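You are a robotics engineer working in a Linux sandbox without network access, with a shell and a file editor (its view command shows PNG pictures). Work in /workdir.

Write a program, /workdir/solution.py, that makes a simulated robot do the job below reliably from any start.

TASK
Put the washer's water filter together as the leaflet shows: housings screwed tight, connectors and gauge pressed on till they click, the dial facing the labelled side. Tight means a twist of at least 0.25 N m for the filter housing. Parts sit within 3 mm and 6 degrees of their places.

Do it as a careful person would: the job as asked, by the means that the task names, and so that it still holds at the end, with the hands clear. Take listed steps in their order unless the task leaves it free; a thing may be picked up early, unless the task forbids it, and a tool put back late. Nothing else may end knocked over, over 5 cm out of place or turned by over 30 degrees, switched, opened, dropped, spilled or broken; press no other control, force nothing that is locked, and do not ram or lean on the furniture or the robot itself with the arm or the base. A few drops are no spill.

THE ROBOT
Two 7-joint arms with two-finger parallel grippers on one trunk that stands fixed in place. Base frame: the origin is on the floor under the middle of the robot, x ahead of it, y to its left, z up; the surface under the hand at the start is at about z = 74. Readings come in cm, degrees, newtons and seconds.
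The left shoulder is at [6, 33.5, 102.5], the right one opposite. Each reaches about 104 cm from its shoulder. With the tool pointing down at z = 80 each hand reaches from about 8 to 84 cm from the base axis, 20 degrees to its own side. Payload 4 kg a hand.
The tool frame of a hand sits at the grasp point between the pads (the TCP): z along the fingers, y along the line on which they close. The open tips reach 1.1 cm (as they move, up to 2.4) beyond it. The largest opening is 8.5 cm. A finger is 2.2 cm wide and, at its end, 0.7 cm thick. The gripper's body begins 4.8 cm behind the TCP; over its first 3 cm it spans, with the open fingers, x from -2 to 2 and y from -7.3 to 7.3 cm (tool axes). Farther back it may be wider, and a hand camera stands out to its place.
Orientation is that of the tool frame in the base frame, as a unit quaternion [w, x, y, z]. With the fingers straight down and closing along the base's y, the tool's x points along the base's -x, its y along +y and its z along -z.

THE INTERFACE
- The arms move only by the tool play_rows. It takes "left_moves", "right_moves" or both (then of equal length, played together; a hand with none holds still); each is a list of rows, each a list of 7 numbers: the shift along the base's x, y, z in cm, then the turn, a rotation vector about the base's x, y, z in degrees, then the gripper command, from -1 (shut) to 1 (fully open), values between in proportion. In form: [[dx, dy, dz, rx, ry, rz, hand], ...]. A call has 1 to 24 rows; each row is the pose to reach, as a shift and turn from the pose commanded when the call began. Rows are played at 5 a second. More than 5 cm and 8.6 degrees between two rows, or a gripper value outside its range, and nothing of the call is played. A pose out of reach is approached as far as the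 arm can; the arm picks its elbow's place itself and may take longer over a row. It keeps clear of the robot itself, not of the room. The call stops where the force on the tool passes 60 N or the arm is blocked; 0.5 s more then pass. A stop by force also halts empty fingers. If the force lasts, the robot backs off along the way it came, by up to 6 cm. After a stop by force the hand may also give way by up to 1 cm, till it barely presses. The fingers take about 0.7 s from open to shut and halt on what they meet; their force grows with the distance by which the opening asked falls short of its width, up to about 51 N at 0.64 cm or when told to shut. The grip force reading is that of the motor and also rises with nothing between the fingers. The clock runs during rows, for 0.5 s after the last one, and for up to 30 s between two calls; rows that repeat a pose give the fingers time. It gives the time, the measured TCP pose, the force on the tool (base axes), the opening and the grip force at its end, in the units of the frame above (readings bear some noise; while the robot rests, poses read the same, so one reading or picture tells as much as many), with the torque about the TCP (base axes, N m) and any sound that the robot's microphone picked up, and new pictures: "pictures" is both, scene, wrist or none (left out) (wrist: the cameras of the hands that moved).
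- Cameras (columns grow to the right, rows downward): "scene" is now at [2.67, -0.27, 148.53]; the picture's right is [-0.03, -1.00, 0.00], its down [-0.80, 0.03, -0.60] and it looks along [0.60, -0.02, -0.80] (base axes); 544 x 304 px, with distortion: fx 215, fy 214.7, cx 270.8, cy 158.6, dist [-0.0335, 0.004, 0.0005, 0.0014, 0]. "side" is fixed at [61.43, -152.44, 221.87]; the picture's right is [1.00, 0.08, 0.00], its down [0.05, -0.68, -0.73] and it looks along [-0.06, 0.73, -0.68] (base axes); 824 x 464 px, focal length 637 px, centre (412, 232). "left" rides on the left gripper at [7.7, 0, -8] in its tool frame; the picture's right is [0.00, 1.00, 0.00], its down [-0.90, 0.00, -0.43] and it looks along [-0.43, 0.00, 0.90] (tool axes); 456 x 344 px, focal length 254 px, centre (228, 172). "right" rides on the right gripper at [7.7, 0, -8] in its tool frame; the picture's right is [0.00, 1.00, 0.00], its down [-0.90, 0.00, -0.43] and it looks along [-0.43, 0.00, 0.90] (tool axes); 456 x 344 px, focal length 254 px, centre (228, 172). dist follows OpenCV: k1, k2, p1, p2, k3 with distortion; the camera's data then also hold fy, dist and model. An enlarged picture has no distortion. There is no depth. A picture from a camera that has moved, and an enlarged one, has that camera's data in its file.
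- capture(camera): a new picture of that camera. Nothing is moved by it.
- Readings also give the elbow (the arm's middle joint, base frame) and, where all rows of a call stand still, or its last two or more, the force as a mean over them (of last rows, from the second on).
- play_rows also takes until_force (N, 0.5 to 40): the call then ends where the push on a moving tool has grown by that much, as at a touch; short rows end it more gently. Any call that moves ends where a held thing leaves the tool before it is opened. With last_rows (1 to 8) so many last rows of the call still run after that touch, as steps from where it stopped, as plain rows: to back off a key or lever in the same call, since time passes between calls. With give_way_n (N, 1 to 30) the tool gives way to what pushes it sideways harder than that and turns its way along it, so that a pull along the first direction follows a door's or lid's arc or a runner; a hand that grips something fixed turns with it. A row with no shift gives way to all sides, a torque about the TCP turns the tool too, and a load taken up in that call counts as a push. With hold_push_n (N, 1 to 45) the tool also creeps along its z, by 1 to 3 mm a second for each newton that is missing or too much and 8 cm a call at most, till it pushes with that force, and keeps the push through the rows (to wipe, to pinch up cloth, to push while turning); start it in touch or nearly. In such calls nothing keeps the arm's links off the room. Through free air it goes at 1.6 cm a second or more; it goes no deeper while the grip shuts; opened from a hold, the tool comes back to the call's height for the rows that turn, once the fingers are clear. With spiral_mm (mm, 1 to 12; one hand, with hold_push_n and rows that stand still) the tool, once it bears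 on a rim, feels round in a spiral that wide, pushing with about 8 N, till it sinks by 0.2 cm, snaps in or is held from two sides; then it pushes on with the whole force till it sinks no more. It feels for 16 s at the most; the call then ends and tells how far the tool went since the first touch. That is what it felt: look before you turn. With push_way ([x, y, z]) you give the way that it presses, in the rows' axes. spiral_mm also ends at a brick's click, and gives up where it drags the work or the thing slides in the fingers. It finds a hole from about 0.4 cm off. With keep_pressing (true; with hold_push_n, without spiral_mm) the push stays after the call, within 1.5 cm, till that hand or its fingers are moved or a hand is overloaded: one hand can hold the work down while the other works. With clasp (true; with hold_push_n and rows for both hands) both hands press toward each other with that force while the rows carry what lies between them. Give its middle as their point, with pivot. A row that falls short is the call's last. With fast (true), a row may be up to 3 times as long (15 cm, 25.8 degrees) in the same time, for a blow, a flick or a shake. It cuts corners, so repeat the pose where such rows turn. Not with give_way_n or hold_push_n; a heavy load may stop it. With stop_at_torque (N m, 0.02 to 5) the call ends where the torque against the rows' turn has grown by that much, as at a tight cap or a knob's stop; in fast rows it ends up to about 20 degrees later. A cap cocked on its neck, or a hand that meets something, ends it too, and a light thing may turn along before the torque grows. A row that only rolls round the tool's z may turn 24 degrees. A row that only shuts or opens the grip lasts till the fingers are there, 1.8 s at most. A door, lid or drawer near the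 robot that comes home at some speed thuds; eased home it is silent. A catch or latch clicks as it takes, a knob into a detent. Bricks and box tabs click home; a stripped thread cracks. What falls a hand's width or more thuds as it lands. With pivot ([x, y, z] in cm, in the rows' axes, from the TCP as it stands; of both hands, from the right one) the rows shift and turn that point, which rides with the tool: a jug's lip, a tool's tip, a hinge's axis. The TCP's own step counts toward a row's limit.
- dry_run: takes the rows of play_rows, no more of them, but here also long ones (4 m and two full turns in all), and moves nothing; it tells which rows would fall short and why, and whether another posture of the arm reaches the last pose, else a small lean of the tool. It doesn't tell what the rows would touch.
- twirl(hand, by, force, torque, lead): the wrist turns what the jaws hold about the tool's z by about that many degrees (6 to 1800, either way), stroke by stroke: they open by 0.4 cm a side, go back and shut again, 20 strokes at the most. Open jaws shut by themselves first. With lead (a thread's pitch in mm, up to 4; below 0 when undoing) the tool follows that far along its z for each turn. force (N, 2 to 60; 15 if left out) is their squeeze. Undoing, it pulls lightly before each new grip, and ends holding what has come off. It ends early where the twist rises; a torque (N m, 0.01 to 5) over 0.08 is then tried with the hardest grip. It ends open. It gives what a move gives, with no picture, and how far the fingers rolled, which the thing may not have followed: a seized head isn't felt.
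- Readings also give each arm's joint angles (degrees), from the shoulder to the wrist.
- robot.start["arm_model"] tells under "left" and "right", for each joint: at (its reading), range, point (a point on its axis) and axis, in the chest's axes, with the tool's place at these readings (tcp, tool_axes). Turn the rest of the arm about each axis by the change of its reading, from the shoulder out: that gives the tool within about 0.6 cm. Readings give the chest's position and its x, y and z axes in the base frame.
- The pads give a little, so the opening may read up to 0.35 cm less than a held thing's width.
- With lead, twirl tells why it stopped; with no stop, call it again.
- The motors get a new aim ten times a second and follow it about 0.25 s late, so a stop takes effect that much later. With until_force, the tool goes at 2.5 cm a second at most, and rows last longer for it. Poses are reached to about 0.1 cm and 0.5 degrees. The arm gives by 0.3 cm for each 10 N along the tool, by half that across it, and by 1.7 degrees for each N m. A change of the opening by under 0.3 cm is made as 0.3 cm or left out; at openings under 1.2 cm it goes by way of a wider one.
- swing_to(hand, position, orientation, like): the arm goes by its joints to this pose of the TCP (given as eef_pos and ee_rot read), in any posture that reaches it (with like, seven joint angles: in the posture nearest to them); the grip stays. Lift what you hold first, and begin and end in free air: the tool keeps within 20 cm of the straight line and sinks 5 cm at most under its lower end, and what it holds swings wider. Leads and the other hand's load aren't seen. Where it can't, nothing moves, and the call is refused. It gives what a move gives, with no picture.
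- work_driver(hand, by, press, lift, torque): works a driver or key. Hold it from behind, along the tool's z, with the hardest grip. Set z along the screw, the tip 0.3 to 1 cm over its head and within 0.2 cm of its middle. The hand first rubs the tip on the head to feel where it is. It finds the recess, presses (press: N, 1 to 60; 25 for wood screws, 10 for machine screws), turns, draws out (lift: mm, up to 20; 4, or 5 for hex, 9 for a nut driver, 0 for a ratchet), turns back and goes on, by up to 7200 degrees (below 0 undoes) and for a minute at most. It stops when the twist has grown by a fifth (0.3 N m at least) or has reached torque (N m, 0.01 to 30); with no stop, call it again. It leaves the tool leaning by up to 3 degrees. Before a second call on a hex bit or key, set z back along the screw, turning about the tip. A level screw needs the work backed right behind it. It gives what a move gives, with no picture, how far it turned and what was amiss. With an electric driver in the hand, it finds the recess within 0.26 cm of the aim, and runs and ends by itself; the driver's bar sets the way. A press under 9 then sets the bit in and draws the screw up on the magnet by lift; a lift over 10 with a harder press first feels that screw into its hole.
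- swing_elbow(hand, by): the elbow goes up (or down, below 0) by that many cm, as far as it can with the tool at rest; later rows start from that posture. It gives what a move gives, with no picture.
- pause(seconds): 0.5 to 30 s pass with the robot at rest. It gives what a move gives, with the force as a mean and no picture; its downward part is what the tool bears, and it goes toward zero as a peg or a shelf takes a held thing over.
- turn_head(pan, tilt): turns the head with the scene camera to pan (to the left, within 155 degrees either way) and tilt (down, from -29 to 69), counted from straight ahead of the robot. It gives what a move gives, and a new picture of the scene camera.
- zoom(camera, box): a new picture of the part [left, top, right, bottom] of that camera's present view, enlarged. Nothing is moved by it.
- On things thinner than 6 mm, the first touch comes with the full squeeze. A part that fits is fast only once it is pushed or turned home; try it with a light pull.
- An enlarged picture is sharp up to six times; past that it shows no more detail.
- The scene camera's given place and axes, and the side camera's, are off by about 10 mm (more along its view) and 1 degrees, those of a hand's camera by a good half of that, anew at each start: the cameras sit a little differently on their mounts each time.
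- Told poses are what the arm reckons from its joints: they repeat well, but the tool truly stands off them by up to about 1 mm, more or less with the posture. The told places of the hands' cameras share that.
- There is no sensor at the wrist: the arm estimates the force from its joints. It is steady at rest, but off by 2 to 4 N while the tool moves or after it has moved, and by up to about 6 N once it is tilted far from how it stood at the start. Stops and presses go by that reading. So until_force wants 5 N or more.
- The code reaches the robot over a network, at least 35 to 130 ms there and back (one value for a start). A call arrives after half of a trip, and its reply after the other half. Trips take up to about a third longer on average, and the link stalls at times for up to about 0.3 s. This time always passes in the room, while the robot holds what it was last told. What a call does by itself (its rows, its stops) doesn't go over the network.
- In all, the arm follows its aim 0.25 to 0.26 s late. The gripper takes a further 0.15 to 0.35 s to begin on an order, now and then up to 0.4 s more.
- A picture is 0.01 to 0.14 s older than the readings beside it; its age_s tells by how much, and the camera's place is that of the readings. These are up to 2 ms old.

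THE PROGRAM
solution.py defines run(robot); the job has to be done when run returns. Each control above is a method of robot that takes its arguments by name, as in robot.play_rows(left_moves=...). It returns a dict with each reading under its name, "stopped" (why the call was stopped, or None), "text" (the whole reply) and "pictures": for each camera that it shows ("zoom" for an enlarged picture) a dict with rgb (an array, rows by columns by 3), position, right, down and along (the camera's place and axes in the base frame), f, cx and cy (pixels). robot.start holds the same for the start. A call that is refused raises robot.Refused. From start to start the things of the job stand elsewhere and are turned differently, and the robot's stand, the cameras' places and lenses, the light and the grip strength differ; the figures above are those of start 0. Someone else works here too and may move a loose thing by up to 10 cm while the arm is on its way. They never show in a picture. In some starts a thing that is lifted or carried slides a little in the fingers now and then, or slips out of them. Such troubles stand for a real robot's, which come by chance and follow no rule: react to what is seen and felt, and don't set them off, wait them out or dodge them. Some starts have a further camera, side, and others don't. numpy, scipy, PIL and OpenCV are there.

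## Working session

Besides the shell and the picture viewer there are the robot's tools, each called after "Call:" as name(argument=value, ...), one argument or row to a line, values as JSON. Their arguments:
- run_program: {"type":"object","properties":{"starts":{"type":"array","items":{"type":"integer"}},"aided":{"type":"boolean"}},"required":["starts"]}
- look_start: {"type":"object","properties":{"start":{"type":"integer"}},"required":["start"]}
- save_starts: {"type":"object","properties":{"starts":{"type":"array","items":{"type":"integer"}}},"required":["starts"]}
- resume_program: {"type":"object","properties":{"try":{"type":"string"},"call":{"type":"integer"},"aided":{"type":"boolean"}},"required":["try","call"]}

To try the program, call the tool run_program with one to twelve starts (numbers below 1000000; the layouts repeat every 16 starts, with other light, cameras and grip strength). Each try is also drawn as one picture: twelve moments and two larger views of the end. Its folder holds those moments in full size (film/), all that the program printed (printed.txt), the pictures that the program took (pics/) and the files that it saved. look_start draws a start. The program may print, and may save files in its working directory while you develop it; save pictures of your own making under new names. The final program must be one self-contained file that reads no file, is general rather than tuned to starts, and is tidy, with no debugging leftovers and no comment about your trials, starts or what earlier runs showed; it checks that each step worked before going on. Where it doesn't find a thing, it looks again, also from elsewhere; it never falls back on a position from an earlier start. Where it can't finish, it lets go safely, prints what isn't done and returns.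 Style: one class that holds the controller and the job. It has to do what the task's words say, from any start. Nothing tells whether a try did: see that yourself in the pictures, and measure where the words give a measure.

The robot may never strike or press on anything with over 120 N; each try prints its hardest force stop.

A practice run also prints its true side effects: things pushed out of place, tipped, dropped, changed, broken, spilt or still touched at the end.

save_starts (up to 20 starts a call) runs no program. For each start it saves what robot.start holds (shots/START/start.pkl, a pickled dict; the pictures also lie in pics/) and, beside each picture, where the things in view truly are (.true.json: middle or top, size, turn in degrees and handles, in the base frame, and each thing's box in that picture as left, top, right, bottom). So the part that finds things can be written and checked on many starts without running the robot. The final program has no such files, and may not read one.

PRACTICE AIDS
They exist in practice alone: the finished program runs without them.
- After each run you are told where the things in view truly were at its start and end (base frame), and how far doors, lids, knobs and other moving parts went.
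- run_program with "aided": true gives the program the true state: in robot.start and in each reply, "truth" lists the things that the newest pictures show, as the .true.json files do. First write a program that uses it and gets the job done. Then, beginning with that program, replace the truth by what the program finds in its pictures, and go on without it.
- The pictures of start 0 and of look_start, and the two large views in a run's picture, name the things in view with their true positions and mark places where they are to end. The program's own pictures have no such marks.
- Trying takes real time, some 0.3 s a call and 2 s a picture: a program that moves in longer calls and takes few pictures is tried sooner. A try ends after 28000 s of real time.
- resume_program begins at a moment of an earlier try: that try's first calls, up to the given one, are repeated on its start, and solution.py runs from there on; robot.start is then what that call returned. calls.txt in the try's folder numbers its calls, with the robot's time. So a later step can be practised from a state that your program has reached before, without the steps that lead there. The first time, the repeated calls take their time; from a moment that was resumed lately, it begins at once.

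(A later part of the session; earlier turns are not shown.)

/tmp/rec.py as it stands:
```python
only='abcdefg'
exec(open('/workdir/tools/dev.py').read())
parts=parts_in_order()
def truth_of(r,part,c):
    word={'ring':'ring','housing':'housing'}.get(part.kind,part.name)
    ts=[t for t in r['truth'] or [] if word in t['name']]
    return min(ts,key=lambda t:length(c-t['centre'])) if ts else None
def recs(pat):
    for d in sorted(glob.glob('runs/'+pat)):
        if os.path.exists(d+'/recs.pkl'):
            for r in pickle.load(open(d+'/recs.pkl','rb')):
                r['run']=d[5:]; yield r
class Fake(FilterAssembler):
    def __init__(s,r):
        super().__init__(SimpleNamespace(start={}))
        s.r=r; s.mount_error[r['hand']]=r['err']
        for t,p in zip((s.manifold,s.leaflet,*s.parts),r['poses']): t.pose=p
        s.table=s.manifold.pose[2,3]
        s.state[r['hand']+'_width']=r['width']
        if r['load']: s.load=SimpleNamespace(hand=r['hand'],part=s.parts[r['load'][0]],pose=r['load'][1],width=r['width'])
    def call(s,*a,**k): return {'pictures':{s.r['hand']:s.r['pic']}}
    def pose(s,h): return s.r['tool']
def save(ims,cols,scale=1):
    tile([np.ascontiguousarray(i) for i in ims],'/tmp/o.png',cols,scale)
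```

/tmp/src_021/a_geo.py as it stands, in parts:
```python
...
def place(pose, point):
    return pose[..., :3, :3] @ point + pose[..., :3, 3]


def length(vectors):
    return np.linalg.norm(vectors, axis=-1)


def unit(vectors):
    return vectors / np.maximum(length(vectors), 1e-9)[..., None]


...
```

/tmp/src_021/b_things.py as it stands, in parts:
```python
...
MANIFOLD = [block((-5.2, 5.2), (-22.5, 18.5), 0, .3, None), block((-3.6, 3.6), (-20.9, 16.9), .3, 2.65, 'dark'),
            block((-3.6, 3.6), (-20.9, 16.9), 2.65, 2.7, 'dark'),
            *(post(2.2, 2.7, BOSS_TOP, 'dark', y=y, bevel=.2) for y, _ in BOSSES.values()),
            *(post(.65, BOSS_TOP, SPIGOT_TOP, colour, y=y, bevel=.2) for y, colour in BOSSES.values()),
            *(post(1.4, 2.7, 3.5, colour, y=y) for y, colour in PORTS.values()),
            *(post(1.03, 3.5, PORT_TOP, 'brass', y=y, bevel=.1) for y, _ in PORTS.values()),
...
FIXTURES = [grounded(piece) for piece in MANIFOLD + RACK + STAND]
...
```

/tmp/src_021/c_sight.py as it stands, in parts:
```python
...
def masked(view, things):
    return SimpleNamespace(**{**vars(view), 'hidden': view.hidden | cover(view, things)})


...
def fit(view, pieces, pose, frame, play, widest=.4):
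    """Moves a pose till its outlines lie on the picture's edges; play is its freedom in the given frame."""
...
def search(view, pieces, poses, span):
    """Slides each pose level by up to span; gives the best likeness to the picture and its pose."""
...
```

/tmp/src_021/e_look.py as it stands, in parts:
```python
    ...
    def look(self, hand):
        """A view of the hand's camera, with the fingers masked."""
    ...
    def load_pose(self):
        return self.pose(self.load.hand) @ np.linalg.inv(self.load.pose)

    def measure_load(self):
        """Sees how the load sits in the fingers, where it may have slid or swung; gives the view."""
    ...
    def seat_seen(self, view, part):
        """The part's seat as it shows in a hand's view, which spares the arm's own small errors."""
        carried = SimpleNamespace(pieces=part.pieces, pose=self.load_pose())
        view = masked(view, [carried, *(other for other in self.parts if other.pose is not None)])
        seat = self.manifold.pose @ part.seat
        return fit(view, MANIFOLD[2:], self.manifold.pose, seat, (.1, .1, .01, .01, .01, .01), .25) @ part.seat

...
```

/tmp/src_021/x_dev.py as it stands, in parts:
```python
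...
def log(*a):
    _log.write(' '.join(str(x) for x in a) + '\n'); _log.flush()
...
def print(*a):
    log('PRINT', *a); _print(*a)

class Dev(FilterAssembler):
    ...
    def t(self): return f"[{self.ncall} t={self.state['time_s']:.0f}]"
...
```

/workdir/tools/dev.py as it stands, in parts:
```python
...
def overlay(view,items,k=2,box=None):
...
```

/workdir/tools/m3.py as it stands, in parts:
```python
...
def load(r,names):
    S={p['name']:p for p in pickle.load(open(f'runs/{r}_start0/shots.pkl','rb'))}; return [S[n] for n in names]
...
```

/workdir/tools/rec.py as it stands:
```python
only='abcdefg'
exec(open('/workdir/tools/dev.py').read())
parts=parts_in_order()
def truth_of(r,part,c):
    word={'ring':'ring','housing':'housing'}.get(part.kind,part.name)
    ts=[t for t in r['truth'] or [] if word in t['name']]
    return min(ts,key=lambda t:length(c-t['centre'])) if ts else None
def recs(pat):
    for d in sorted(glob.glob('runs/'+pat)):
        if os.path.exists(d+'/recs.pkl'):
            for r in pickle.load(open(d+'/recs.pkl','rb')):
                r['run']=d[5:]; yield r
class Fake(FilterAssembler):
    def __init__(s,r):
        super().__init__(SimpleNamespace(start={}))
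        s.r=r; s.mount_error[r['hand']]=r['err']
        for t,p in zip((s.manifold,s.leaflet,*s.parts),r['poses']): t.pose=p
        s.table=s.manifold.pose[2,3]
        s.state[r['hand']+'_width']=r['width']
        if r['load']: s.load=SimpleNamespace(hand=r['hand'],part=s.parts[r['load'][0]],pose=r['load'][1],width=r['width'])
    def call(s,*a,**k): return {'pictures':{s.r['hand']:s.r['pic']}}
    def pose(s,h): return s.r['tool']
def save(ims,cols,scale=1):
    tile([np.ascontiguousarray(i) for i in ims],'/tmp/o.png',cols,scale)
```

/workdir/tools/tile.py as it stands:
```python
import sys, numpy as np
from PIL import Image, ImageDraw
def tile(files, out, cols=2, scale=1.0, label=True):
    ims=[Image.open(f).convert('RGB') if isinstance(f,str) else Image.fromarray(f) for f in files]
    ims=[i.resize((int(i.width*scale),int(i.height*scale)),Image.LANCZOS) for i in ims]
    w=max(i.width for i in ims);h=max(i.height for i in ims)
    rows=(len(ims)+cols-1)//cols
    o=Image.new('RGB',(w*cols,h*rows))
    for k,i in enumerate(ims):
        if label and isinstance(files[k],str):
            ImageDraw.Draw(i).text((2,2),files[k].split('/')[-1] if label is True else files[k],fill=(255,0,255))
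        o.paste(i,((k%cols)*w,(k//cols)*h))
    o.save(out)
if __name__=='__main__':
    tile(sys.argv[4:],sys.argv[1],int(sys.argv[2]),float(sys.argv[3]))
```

```bash
cd /workdir && cat tools/dev.py; cat > /tmp/v.py <<'E'
exec(open('/workdir/tools/rec.py').read())
ims=[]
for r in recs('021_start13'):
    if r['call'] in (403,419,434,450,458,470,476,519):
        print(r['call'],r['tag'],[ (t['centre'],t.get('tilt'),t.get('yaw')) for t in r['truth'] if 'gauge' in t['name']])
        ims.append(r['pic']['rgb'])
save(ims,4,1)
E
python /tmp/v.py
```

```text
import pickle,sys,glob,time,os
os.chdir('/workdir'); sys.path.insert(0,'/workdir/tools')
from tile import tile
_src=''.join(open(f).read() for f in sorted(glob.glob('/workdir/src/[a-w]_*.py')) if 'only' not in globals() or os.path.basename(f)[0] in only)
open('/tmp/_src.py','w').write(_src); exec(compile(_src,'/tmp/_src.py','exec'),globals())
np.set_printoptions(precision=2,suppress=True,linewidth=200)
RUNS=sorted(glob.glob('runs/017*'))+['runs/016_start6']
def shots(d): return pickle.load(open(d+'/shots.pkl','rb'))
def overlay(view,items,k=2,box=None):
    im=cv2.resize((view.rgb*np.array([185,170,140])).clip(0,255).astype(np.uint8),None,fx=k,fy=k,interpolation=cv2.INTER_CUBIC)
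    h=cv2.resize(view.hidden.astype(np.uint8),im.shape[1::-1],interpolation=cv2.INTER_NEAREST)>0
    im[h,2]=255
    for pieces,pose in items:
        P,n=outline(view,pieces,pose)
        for u in project(view,apply(pose,P)): cv2.circle(im,tuple((((u+.5)*k-.5)*8).astype(int)),6,(255,0,255),-1,cv2.LINE_AA,3)
    if box is not None:
        c,r=box; u,v=(project(view,np.array(c))*k).astype(int); im=cv2.getRectSubPix(im,(r,r),(float(u),float(v)))
    return im
403 locate gauge [([65.1, -23.5, 75.1], 86, 158.0)]
419 locate gauge [([60.1, -28.0, 75.0], 90, 3.0)]
434 locate gauge [([60.1, -28.0, 75.0], 90, 3.0)]
450 locate gauge [([60.1, -28.0, 75.0], 90, 3.0)]
458 load gauge [([61.0, -17.1, 83.3], 0, -165.0)]
470 inspect gauge [([67.1, -23.3, 75.6], 69, 131.0)]
476 inspect gauge [([67.1, -23.3, 75.6], 69, 131.0)]
519 locate gauge [([67.1, -23.3, 75.6], 69, 131.0)]
```

View /tmp/o.png

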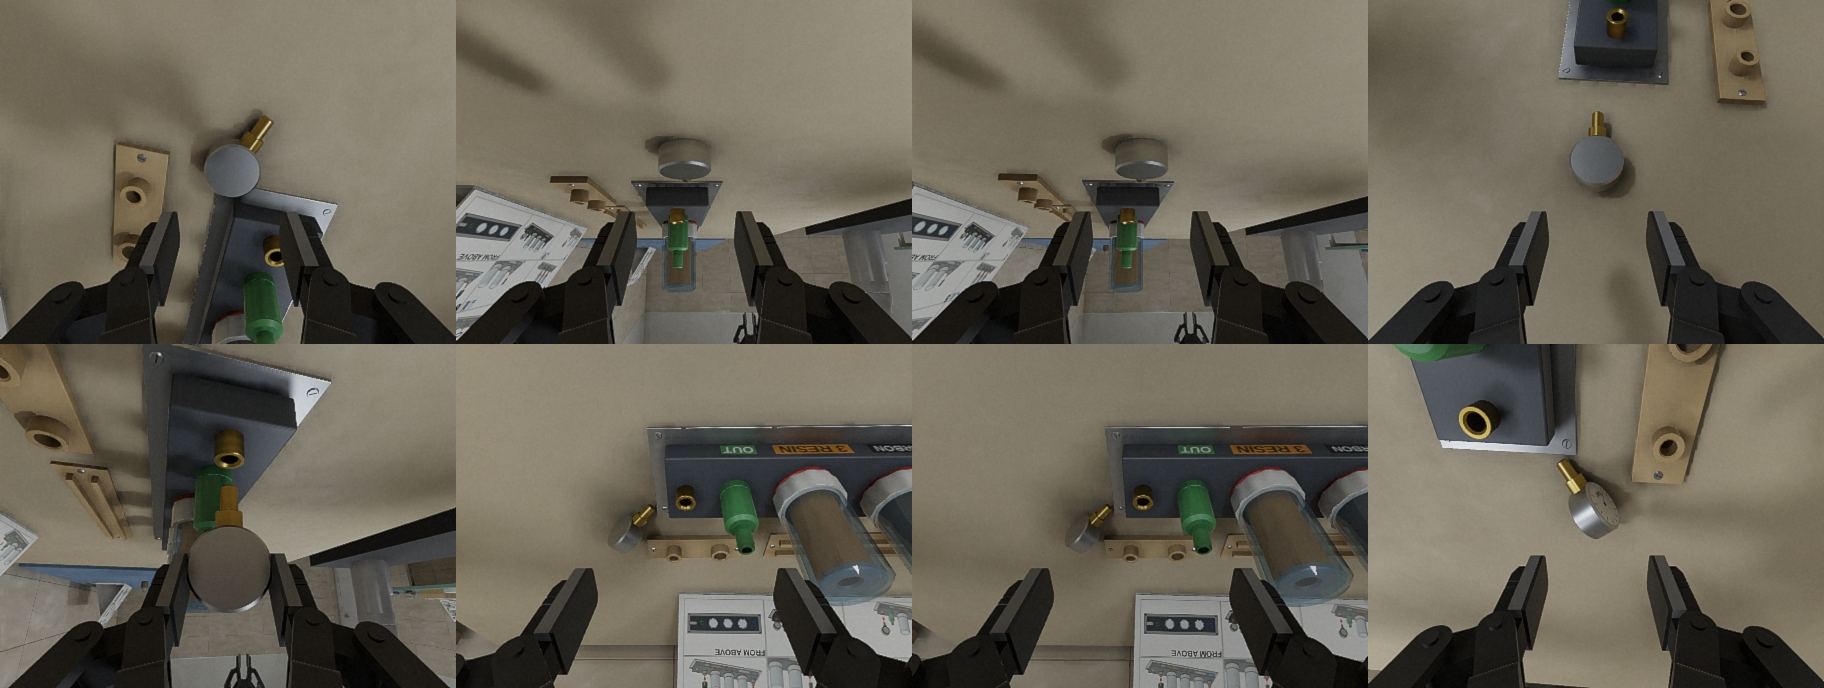

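```bash
cd /workdir && echo "== 5"; sed -n 96,122p runs/021_start5/log.txt | cut -c1-250; echo "== 4"; sed -n 88,116p runs/021_start4/log.txt | cut -c1-250
```

```text
== 5
[296 t=768]  take w 2.76 gf 46.3 off [-0.03  0.01 -0.04 -0.2   0.17  0.02] F [1.5, -1.1, 0.1]
[301 t=776]  load change [-0.02 -0.02 -0.07  0.89  0.19 -0.02] 7] tilt 1 err [ 0.01 -0.05 -0.03] true tilt 1 agree 0.76 w 2.76
[305 t=782] PLAN inlet connector at [59.99 34.93 77.09] tilt 0 err [-0.01 left hold 0 w 1.28 seat 0.7s
[308 t=786]  locate at [60.01 34.97 77.  ] tilt 0 err [ 0.01 -0.03  0.  ] true tilt 0
[311 t=791]  take w 1.23 gf 46.7 off [-0.03  0.01  0.02  0.31 -0.19 -0.02] F [0.8, 0.5, -0.2]
[315 t=794]  load change [ 0.01  0.06 -0.05  0.46 -0.21  0.  ] 4] tilt 1 err [ 0.09 -0.04 -0.06] true tilt 1 agree 0.77 w 1.23
[315 t=794]  seat [56.02 21.62 77.51] [0.03 0.04]
[318 t=816]    STOP  ['the left tool went since the first touch: [0.18, 0.26, -0.99]'] z 84.38 F [-9.7, -7.8, 8.2] T [-0.02, 0.66, -0.01] {'hold_push_n': 45.0}
[319 t=832]    STOP  ['the left tool went since the first touch: [-0.47, -0.31, -0.06]'] z 84.35 F [0.1, -8.1, 7.4] T [-0.26, 0.01, 0.18] {'hold_push_n': 45.0}
[320 t=849]    STOP  ['the left tool went since the first touch: [0.11, 0.05, -0.05]'] z 84.28 F [-4.2, -3.3, 9.9] T [0.06, 0.31, 0.01] {'hold_push_n': 45.0}
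PRINT Looking again, as the inlet connector does not click.
[326 t=856]  inspect (array([0.  , 0.02, 0.36]), np.float64(0.75)) at [55.97 21.63 80.87] tilt 1 err [-0.03  0.03 -0.03] true tilt 2
[331 t=863]  take w 1.23 gf 46.8 off [-0.02 -0.03  0.02 -0.13  0.11  0.1 ] F [0.8, 0.1, 0.9]
[332 t=880]    STOP  ['the left tool went since the first touch: [0.19, 0.15, -0.1]'] z 84.44 F [-0.1, 1.9, 9.9] T [0.06, 0.28, 0.1] {'hold_push_n': 45.0}
[333 t=897]    STOP  ['the left tool went since the first touch: [0.02, 0.05, -0.07]'] z 84.36 F [0.6, 0.0, 9.0] T [0.13, 0.23, -0.02] {'hold_push_n': 45.0}
[334 t=914]    STOP  ['the left tool went since the first touch: [0.06, -0.22, -0.1]'] z 84.27 F [-4.4, 8.8, 9.1] T [0.78, 0.63, 0.07] {'hold_push_n': 45.0}
PRINT Looking again, as the inlet connector does not click.
[340 t=920]  inspect (array([0.  , 0.  , 0.44]), np.float64(0.76)) at [56.02 21.61 80.94] tilt 1 err [-0.08  0.01  0.04] true tilt 2
[345 t=928]  take w 1.29 gf 46.6 off [ 0.   -0.03 -0.05 -0.09 -0.1  -0.18] F [2.1, -1.5, 1.1]
[346 t=942]    STOP row 4 (left hand): it sank and bears again, or is held from two sides ['the left tool went since the first touch: [-0.04, -0.17, -0.8]', 'heard: snap'] z 83.75 F [2.3, -1.6, -0.6] T [0.13, 0.12, 0.09] {'hold_push_n': 45.0}
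[349 t=944]  inspect (array([-0.02, -0.06, -0.01]), np.float64(0.79)) at [56.   21.52 80.5 ] tilt 0 err [ 0.   -0.08 -0.  ] true tilt 1
[349 t=944] PLAN outlet connector at [41.67  3.58 75.38] tilt 90 err [-0.0 left hold 11 w 2.76 [ 60.   -28.    74.01] tilt 0 3.0s
[352 t=950]  locate at [41.78  3.48 75.38] tilt 90 err [ 0.08 -0.12 -0.02] true tilt 90
[355 t=955]  take w 2.79 gf 47.4 off [ 0.09 -0.08  0.05 -0.06 -0.1   0.09] F [1.7, -0.2, 2.1]
[359 t=962]    SWING 2.2
[361 t=963]  load change [ 0.01 -0.07 -0.22 -0.15  0.11  0.03] 2] tilt 0 err [ 0.   -0.03 -0.08] true tilt 0 agree 0.8 w 2.79
[365 t=968] PLAN outlet connector at [ 60.03 -27.98  76.88] tilt 0 err [-0 right hold 0 w 1.28 seat 0.7s
== 4
[251 t=738]  take w 1.36 gf 46.5 off [-0.09  0.01 -0.04  0.06 -0.07  0.22] F [-1.5, 1.4, 1.8]
[255 t=743]  load change [ 0.13  0.08  0.13  2.28 -3.9  -0.01]  tilt 95 err [-0.01 -0.01 -0.12] true tilt 90 agree 0.7 w 1.36
[259 t=749] PLAN strainer at [50.07 14.02 74.77] tilt 90 err [0.17 left hold 12 w 1.35 [50.   14.   74.02] tilt 0 4.5s
[264 t=764]  locate at [49.93 13.98 74.72] tilt 90 err [ 0.03 -0.02  0.02] true tilt 90
[267 t=769]  take w 1.36 gf 46.5 off [ 0.04 -0.01  0.11  0.16 -0.06 -0.27] F [-0.9, 0.0, 2.0]
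[271 t=777]    SWING 2.3
[273 t=778]  load change [-0.05 -0.08 -0.14  0.13 -0.05 -0.  ]  tilt 0 err [-0.01 -0.17  0.01] true tilt 178 agree 0.85 w 1.36
[277 t=783] PLAN strainer at [50.02 14.01 75.63] tilt 0 err [ 0.02 left hold 0 w 1.35 seat 2.1s
[280 t=788]  locate at [49.96 14.14 75.62] tilt 0 err [-0.04 -0.06  0.02] true tilt 180
[283 t=794]  take w 1.36 gf 47.0 off [ 0.03  0.06 -0.07 -0.01  0.11  0.17] F [-0.4, 0.1, 3.0]
[287 t=797]  load change [  1.97   2.    -0.33  29.7  -29.53  -0.08] tilt 42 err [ 1.24  1.17 -0.74] true tilt 179 agree 0.77 w 1.36
[287 t=797]  seat [61.   16.54 77.52] [-0.03 -0.02]
[292 t=805]  inspect None NONE
[296 t=810]  inspect None NONE
PRINT Looking again, as the strainer does not sit right.
[300 t=813]  inspect None NONE
[310 t=818] stock: leaflet [79.91 12.01 74.19] missing []
[310 t=818] PLAN strainer at [48.88  9.41 74.72] tilt 90 err [-0.1 left hold 11 w 1.35 [50.   14.   74.02] tilt 0 3.3s
[313 t=834]    SWING 2.8
[315 t=835]  locate at [48.99  9.42 74.72] tilt 90 err [-0.01 -0.08  0.02] true tilt 90
[318 t=841]  take w 1.4 gf 46.7 off [-0.07 -0.03  0.1   0.17 -0.05 -0.18] F [0.0, -0.8, 0.6]
[322 t=850]    SWING 2.3
[324 t=851]  load change [ -0.84  -1.48   0.04 -26.18  15.15  -0.11] tilt 30 err [-0.43 -0.82 -0.15] true tilt 178 agree 0.92 w 1.4
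[328 t=857] PLAN strainer at [50.01 13.92 75.45] tilt 0 err [0.61  left hold 0 w 1.35 seat 1.3s
[331 t=861]  locate at [49.43 13.3  74.72] tilt 90 err [ 0.03 -0.1   0.02] true tilt 90
[331 t=861] PLAN strainer at [49.43 13.3  74.72] tilt 90 err [ 0.0 left hold 5 w 1.35 [50.   14.   74.02] tilt 0 3.3s
[334 t=868]  locate at [49.5  13.2  74.72] tilt 90 err [ 0.1  -0.2   0.02] true tilt 90
[337 t=873]  take w 1.36 gf 46.7 off [-0.02  0.02  0.07 -0.33 -0.29 -0.06] F [-3.8, 1.1, 1.2]
[342 t=884]    SWING 3.1
```

```bash
cd /workdir && echo "== 6"; sed -n 112,152p runs/021_start6/log.txt | cut -c1-230; echo "== 7"; sed -n 12,24p runs/021_start7/log.txt | cut -c1-230;  sed -n 138,152p runs/021_start7/log.txt | cut -c1-230
```

```text
== 6
[298 t=826]    SWING 2.6
[300 t=827]  load change [ 0.07  0.99  0.44 16.62  0.04 -0.09] .65] tilt 17 err [0.03 0.53 0.35] true tilt 0 agree 0.83 w 1.36
[300 t=827]  seat [56.03 16.57 77.5 ] [-0.03 -0.01]
[302 t=831]    STOP row 7 (right hand): touch [] z 84.15 F [-2.7, -0.3, 0.2] T [0.02, -0.39, 0.24] {}
[303 t=832]    STOP row 5 (right hand): touch [] z 84.13 F [-2.7, -0.5, 0.0] T [0.07, -0.31, 0.1] {}
[303 t=832]  feel left 2.24
[304 t=842]    STOP  ['the right tool went since the first touch: [0.79, -0.56, -0.07]'] z 84.03 F [-1.1, 2.4, 5.2] T [-0.14, 0.13, 0.13] {'hold_push_n': 10}
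[305 t=843]    STOP row 5 (right hand): touch [] z 84.04 F [-0.1, 1.1, -0.8] T [-0.23, 0.19, 0.07] {}
[306 t=844]    STOP row 5 (right hand): touch [] z 84.06 F [0.3, 0.5, -1.4] T [-0.12, 0.19, 0.08] {}
[306 t=844]  feel left 2.35
[308 t=845]  load change [ -0.01  -3.04  -0.4  -41.79   0.12   0.18] ] tilt 42 err [ 0.03 -1.58 -0.65] true tilt 7 agree 0.8 w 1.36
[308 t=845]  seat [56.02 16.64 77.5 ] [-0.04  0.06]
[310 t=850]    STOP row 6 (right hand): touch [] z 85.35 F [-2.6, 0.7, 4.0] T [-0.18, -0.1, -0.11] {}
[311 t=851]    STOP row 5 (right hand): touch [] z 85.35 F [-2.7, 0.0, 3.4] T [-0.13, -0.06, -0.03] {}
[311 t=851]  feel left 2.45
[312 t=859]    STOP row 4 (right hand): it sank and bears again, or is held from two sides ['the right tool went since the first touch: [-0.05, 0.7, -0.55]'] z 84.79 F [-3.1, 1.0, 1.8] T [-0.08, -0.27, -0.13] {'hold_push_n': 10}
[313 t=860]    STOP row 5 (right hand): touch [] z 84.78 F [-3.3, 0.2, 2.1] T [-0.06, -0.29, -0.09] {}
[314 t=862]    STOP row 4 (right hand): touch [] z 84.78 F [-2.8, 0.4, 1.4] T [-0.11, -0.23, -0.07] {}
[314 t=862]  feel left 2.05
[316 t=863]  load change [-0.01 -0.46 -0.07 -8.86  0.05  0.06] ] tilt 9 err [ 0.12 -0.87 -1.65] true tilt 36 agree 0.68 w 1.36
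[316 t=863]  seat [56.04 16.61 77.5 ] [-0.02  0.02]
[318 t=866]    STOP row 4 (right hand): touch [] z 86.23 F [-2.2, 1.0, 1.7] T [0.12, -0.12, -0.08] {}
[319 t=867]    STOP row 4 (right hand): touch [] z 86.2 F [-1.2, 1.8, 2.0] T [0.06, -0.04, 0.09] {}
[319 t=867]  feel left 3.42
[320 t=880]    STOP  ['the right tool went since the first touch: [-0.19, 1.24, -0.74]'] z 85.49 F [-2.2, -0.8, 6.3] T [-0.15, 0.07, 0.0] {'hold_push_n': 10}
[321 t=882]    STOP row 4 (right hand): touch [] z 85.52 F [-2.2, -1.5, 3.0] T [0.25, -0.07, -0.12] {}
[322 t=883]    STOP row 4 (right hand): touch [] z 85.51 F [-2.3, -1.8, 1.7] T [0.34, -0.2, -0.2] {}
[322 t=883]  feel left 3.06
PRINT Looking again, as the strainer does not go in.
[327 t=890]    SWING 1.9
[329 t=892]  load change [-0.08  0.26  0.22  5.75 -0.04 -0.01] ] tilt 6 err [ 0.12 -0.57 -1.49] true tilt 45 agree 0.81 w 1.36
[341 t=913]  inspect None NONE
[351 t=918] stock: leaflet [82.03  0.81 74.18] missing []
[351 t=918] PLAN strainer at [65.25 26.4  74.7 ] tilt 90 err [0.15 left hold 11 w 1.35 [65. 28. 74.] tilt 0 4.4s
[354 t=930]  locate at [65.17 26.43 74.7 ] tilt 90 err [0.07 0.03 0.  ] true tilt 90
[357 t=935]  take w 1.36 gf 50.2 off [-0.02 -0.01  0.02 -0.08 -0.09  0.05] F [1.3, -3.6, 0.5]
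[361 t=941]  load change [  0.01  -1.14  -0.28 -17.91  -0.09   0.05] ] tilt 18 err [ 0.04 -0.63 -0.3 ] true tilt 1 agree 0.94 w 1.36
[365 t=946] PLAN strainer at [65.02 28.01 75.51] tilt 0 err [ 0.02 left hold 0 w 1.35 seat 0.9s
[368 t=950]  locate at [65.   28.81 75.6 ] tilt 0 err [-0.    0.01  0.  ] true tilt 0
[371 t=956]  take w 1.4 gf 50.8 off [ 0.   -0.02 -0.    0.01 -0.    0.32] F [1.1, -1.0, 0.5]
[375 t=959]  load change [ 0.03 -0.01 -0.06 -0.22  0.08 -0.  ] 5] tilt 0 err [ 0.04 -0.02 -0.05] true tilt 1 agree 0.69 w 1.4
== 7
[57 t=82]  inspect (array([-0.07,  0.08,  0.02]), np.float64(0.75)) at [55.97 15.34 76.92] tilt 0 err [-0.03  0.04  0.02] true tilt 0
[57 t=82] PLAN sealing ring of the carbon stage at [67.59 12.09 75.45] tilt 0 err [0.09  left hold 1 w 0.77 seat 0.2s
[60 t=85]  locate at [67.53 12.07 75.46] tilt 0 err [0.03 0.07 0.06] true tilt 0
[63 t=92]  take w 0.72 gf 47.4 off [-0.02 -0.03 -0.12 -0.01 -0.09 -0.24] F [1.8, -0.4, 4.7]
[67 t=95]  load change [-0.07 -0.05 -0.02 -0.63  1.03  0.  ] 4] tilt 1 err [-0.02 -0.01 -0.06] true tilt 0 agree 0.91 w 0.72
[67 t=95]  seat [56.03  7.09 76.65] [0.   0.03]
[71 t=100]    STOP row 2 (left hand): the arm was blocked (hand on something outside) [] z 81.26 F [3.2, -2.4, 3.9] T [0.08, 0.08, -0.04] {}
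PRINT Looking again, as stopped in row 2 (left hand): the arm was blocked (hand on something outside); the commanded pose is now the measured one.
[77 t=108]  inspect (array([-0.01, -0.04,  0.07]), np.float64(0.58)) at [56.02  7.02 76.97] tilt 0 err [0.02 0.02 0.07] true tilt 0
[81 t=110]  inspect (array([-0.08, -0.01,  0.24]), np.float64(0.59)) at [55.95  7.04 77.15] tilt 0 err [-0.05  0.04  0.25] true tilt 0
[81 t=110] PLAN sealing ring of the resin stage at [67.58  3.38 75.45] tilt 0 err [0.08  left hold 1 w 0.77 seat 0.2s
[84 t=116]  locate at [67.48  3.32 75.46] tilt 0 err [-0.02  0.02  0.06] true tilt 0
[87 t=123]  take w 0.75 gf 46.6 off [-0.08 -0.16 -0.1   0.06 -0.15  0.09] F [0.3, -0.2, 4.6]
[376 t=948]  take w 4.21 gf 46.2 off [ 0.02 -0.04  0.06 -0.04 -0.14 -0.16] F [2.3, -1.8, 0.8]
[380 t=954]  load change [-0.09  0.08  0.02 -0.52 -0.14  0.05] 7] tilt 1 err [-0.    0.14 -0.03] true tilt 0 agree 0.73 w 4.21
[380 t=954]  seat [ 56.06 -12.37  76.75] [ 0.04 -0.23]
[382 t=958]    STOP row 7 (right hand): touch [] z 83.81 F [-1.8, -2.6, 2.1] T [0.2, -0.21, -0.03] {}
[383 t=959]    STOP row 4 (right hand): touch [] z 83.81 F [-2.7, -2.2, 2.6] T [0.13, -0.25, -0.15] {}
[383 t=959]  feel left 1.64
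[384 t=971]    STOP row 4 (right hand): it sank and bears again, or is held from two sides ['the right tool went since the first touch: [0.58, -0.04, -1.64]'] z 82.16 F [-2.8, -4.0, 1.8] T [0.3, -0.32, -0.27] {'hold_push_n': 10}
[385 t=972]    STOP row 3 (right hand): touch [] z 82.2 F [-2.1, -4.0, -0.8] T [0.5, -0.36, -0.46] {}
[386 t=973]  feel left 0.39
[392 t=988]    SWING 2.6
[395 t=990]  inspect None NONE
PRINT Looking again, as the gauge is not in its port.
[401 t=997]  inspect None NONE
[411 t=1005] stock: leaflet [84.63 -1.95 74.18] missing []
[411 t=1005] PLAN gauge at [ 58.9  -17.17  74.96] tilt 90 err [  right hold 10 w 4.19 seat 1.9s
```

```bash
cd /workdir && cat tools/loads.py; python - <<'E'
import glob,re,collections
st=collections.defaultdict(list)
for f in sorted(glob.glob('runs/021*/log.txt')):
    cur=None
    for l in open(f):
        m=re.search(r'PLAN (.*?) at .* (left|right) hold (\d+) w [\d.]+ (seat)?',l)
        if m:
            cur=None
            if m.group(4):
                k=[w for w in ('ring','cartridge','housing','strainer','connector','gauge') if w in m.group(1)][0]; cur=[f[14:-8],int(m.group(3)),[]]; st[k].append(cur)
        m=re.search(r'feel left ([\d.]+)',l)
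        if m and cur: cur[2].append(float(m.group(1)))
for k,v in st.items(): print(k,len(v),[(a,b,c) for a,b,c in v if c and max(c)>.5])
E
```

```text
exec(open('/workdir/tools/rec.py').read())
import collections
rng=np.random.default_rng(0); E=collections.defaultdict(list); t0=time.time(); n=0
for r in recs(sys.argv[1]):
    if r['tag'].startswith('load') and r['load']:
        f=Fake(r); part=f.load.part; P=f.load_pose(); tool=r['tool']; c=place(P,part.middle); t=truth_of(r,part,c)
        if length(c-t['centre'])>.25 or abs(tilt(P)-t['tilt'])>2.5: continue
        for mode in ('none','slide'):
            dz,ang=(0,0) if mode=='none' else (rng.uniform(.2,1.2),rng.uniform(-12,12))
            f.load.pose=np.linalg.inv(shift(z=dz)@tool@turn('y',ang)@np.linalg.inv(tool)@P)@tool
            f.measure_load(); Q=f.load_pose(); n+=1
            e=length((Q-P)[:2,3]); a=np.degrees(np.arccos(min(1,Q[:3,2]@P[:3,2])))
            E[part.kind,mode].append((e,abs((Q-P)[2,3]),a))
            if e>.35 or a>3.5: print(r['run'],r['call'],part.name,mode,round(dz,1),round(ang),'err',(Q-P)[:3,3],round(a,1))
for k in sorted(E): print(k,len(E[k]),'median',np.median(E[k],0),'max',np.max(E[k],0))
print((time.time()-t0)/n)
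ring 36 []
cartridge 46 []
housing 35 [('6', 0, [0.69, 0.65]), ('7', 0, [0.72, 0.67])]
strainer 14 [('0', 0, [1.6]), ('6', 1, [2.24, 2.35, 2.45, 2.05, 3.42, 3.06])]
connector 22 []
gauge 25 [('0', 8, [0.9, 1.14, 0.6]), ('13', 5, [1.54, 0.35]), ('2', 10, [1.64, 0.82]), ('7', 9, [1.64, 0.39]), ('7', 10, [1.57, 0.26])]
```

```bash
cd /workdir && cat > /tmp/v.py <<'E'
exec(open('/workdir/tools/rec.py').read())
for r in recs('021_start*'):
    if r['tag'].startswith('load') and r['load'] and r['load'][0]==12:
        f=Fake(r); part=f.load.part; M=f.manifold.pose; seat=M@part.seat
        if length((f.load_pose()-seat)[:2,3])>1.5: continue
        m=[t for t in r['truth'] if 'manifold' in t['name']]
        P0=f.load_pose(); v=f.measure_load(); P=f.load_pose(); t=truth_of(r,part,place(P,part.middle))
        d=unit((seat[:3,3]-v.camera[:3,3])*[1,1,0]); el=np.degrees(np.arctan2(v.camera[2,3]-seat[2,3]-1.6,length((seat[:3,3]-v.camera[:3,3])[:2])))
        carried = SimpleNamespace(pieces=part.pieces, pose=P)
        vv = masked(v, [carried, *(o for o in f.parts if o.pose is not None)])
        a=(f.seat_seen(v,part)-seat)[:3,3]
        b=(fit(vv,MANIFOLD[2:],M,seat,(.1,.1,.1,.01,.01,.01),.25)@part.seat-seat)[:3,3]
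        c=(fit(vv,MANIFOLD[-1:],M,seat,(.05,.05,.05,.01,.01,.01),.25)@part.seat-seat)[:3,3]
        e=(fit(vv,FIXTURES,M,seat,(.1,.1,.1,.3,.3,.3),.25)@part.seat-seat)[:3,3]
        print(r['run'][9:],r['call'],'M',M[:2,3],'dir',d[:2],'el %.0f'%el,'load0',place(P0,part.middle)-t['centre'],'load',place(P,part.middle)-t['centre'],'seat',a[:2],b,c,e)
print(m)
E
python /tmp/v.py
```

```text
0 414 M [55.93 -3.01] dir [0.18 0.98] el 84 load0 [-0.02  0.03  0.4 ] load [-0.02 -0.07  0.75] seat [ 0.1  -0.02] [ 0.12 -0.02  0.1 ] [0. 0. 0.] [ 0.17  0.01 -0.01]
0 422 M [55.93 -3.01] dir [0.23 0.97] el 87 load0 [-0.   -0.27  1.11] load [-0.01 -0.12  0.45] seat [ 0.09 -0.07] [ 0.1  -0.07  0.1 ] [0. 0. 0.] [ 0.17 -0.03 -0.03]
1 361 M [55.89  7.01] dir [-0.2   0.98] el 76 load0 [ 0.05 -0.   -0.05] load [-0.03  0.01 -0.18] seat [-0.03  0.01] [-0.03  0.01  0.05] [-0.  0.  0.] [-0.01  0.02 -0.08]
13 458 M [60.99  1.98] dir [-0.26  0.97] el 31 load0 [ 0.01 -0.13 -0.04] load [-0.    0.12 -0.08] seat [ 0.08 -0.17] [ 0.08 -0.15 -0.03] [ 0.04 -0.01 -0.03] [ 0.06 -0.03 -0.02]
15 390 M [61.04 -8.04] dir [0. 1.] el 75 load0 [-0.05  0.06  0.07] load [ 0.02  0.05 -0.29] seat [ 0.09 -0.05] [ 0.09 -0.05  0.05] [ 0.03 -0.01 -0.  ] [ 0.11 -0.05 -0.03]
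2 418 M [60.97 -7.93] dir [0.01 1.  ] el 16 load0 [-0.23 -0.04 -0.05] load [-0.2   0.16 -0.01] seat [ 0.01 -0.23] [ 0.02 -0.12 -0.07] [ 0.03  0.   -0.  ] [ 0.01 -0.06  0.01]
3 413 M [56.02  1.99] dir [0.24 0.97] el 20 load0 [-0.05 -0.08  0.08] load [0.   0.11 0.05] seat [-0.01 -0.15] [-0.   -0.11 -0.03] [ 0.01 -0.   -0.  ] [ 0.01 -0.05  0.  ]
4 477 M [61.02  1.96] dir [0.47 0.88] el 86 load0 [ 0.    0.01 -0.22] load [ 0.02 -0.04 -0.39] seat [-0.02  0.04] [0.   0.04 0.09] [0. 0. 0.] [ 0.02  0.01 -0.01]
5 395 M [55.99  6.98] dir [0.05 1.  ] el 85 load0 [0.09 0.1  0.02] load [ 0.06 -0.   -0.32] seat [0.   0.03] [0.   0.03 0.07] [0. 0. 0.] [ 0.03  0.01 -0.04]
7 380 M [56.03  7.06] dir [-0.27  0.96] el 19 load0 [ 0.09  0.03 -0.05] load [-0.    0.14 -0.03] seat [ 0.04 -0.23] [ 0.03 -0.16 -0.06] [-0.01 -0.02 -0.04] [ 0.03 -0.17 -0.05]
7 422 M [56.03  7.06] dir [-0.02  1.  ] el 19 load0 [ 0.05 -0.11  0.01] load [0.   0.13 0.01] seat [-0.01 -0.22] [-0.02 -0.1  -0.1 ] [-0.02 -0.03 -0.05] [-0.02 -0.14 -0.07]
9 510 M [60.99 -7.98] dir [0.1  0.99] el 77 load0 [ 16.   -10.27   8.19] load [ 15.99 -10.32   8.1 ] seat [0.06 0.01] [0.05 0.   0.09] [0.03 0.02 0.  ] [0.07 0.   0.04]
[]
```

```bash
cd /workdir && cat > /tmp/v.py <<'E'
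exec(open('/workdir/tools/rec.py').read())
ims=[]
for r in recs('021_start*'):
    if r['tag'].startswith('load') and r['load'] and r['load'][0]==9:
        f=Fake(r); part=f.load.part; P=f.load_pose(); v=f.look(r['hand']); t=truth_of(r,part,place(P,part.middle))
        im=overlay(v,[(part.pieces,P)],3,(place(P,part.middle),240)); cv2.putText(im,r['run'][9:]+' '+str(r['call']),(3,14),0,.5,(255,255,255)); ims.append(im)
        if len(ims)==1: print(t,[t for t in r['truth'] if 'gauge' in t['name']])
print(len(ims)); save(ims[:28],7)
E
python /tmp/v.py
```

```text
{'name': 'mesh strainer', 'centre': [56.0, 11.5, 82.5], 'size': [1.4, 1.4, 3.2], 'yaw': 93.0, 'tilt': 1, 'foot_top_z': [80.9, 84.1]} [{'name': 'pressure gauge', 'centre': [41.5, -5.4, 75.0], 'size': [4.2, 2.0, 6.7], 'yaw': 3.0, 'tilt': 90, 'foot_top_z': [74.0, 76.0]}]
24
```

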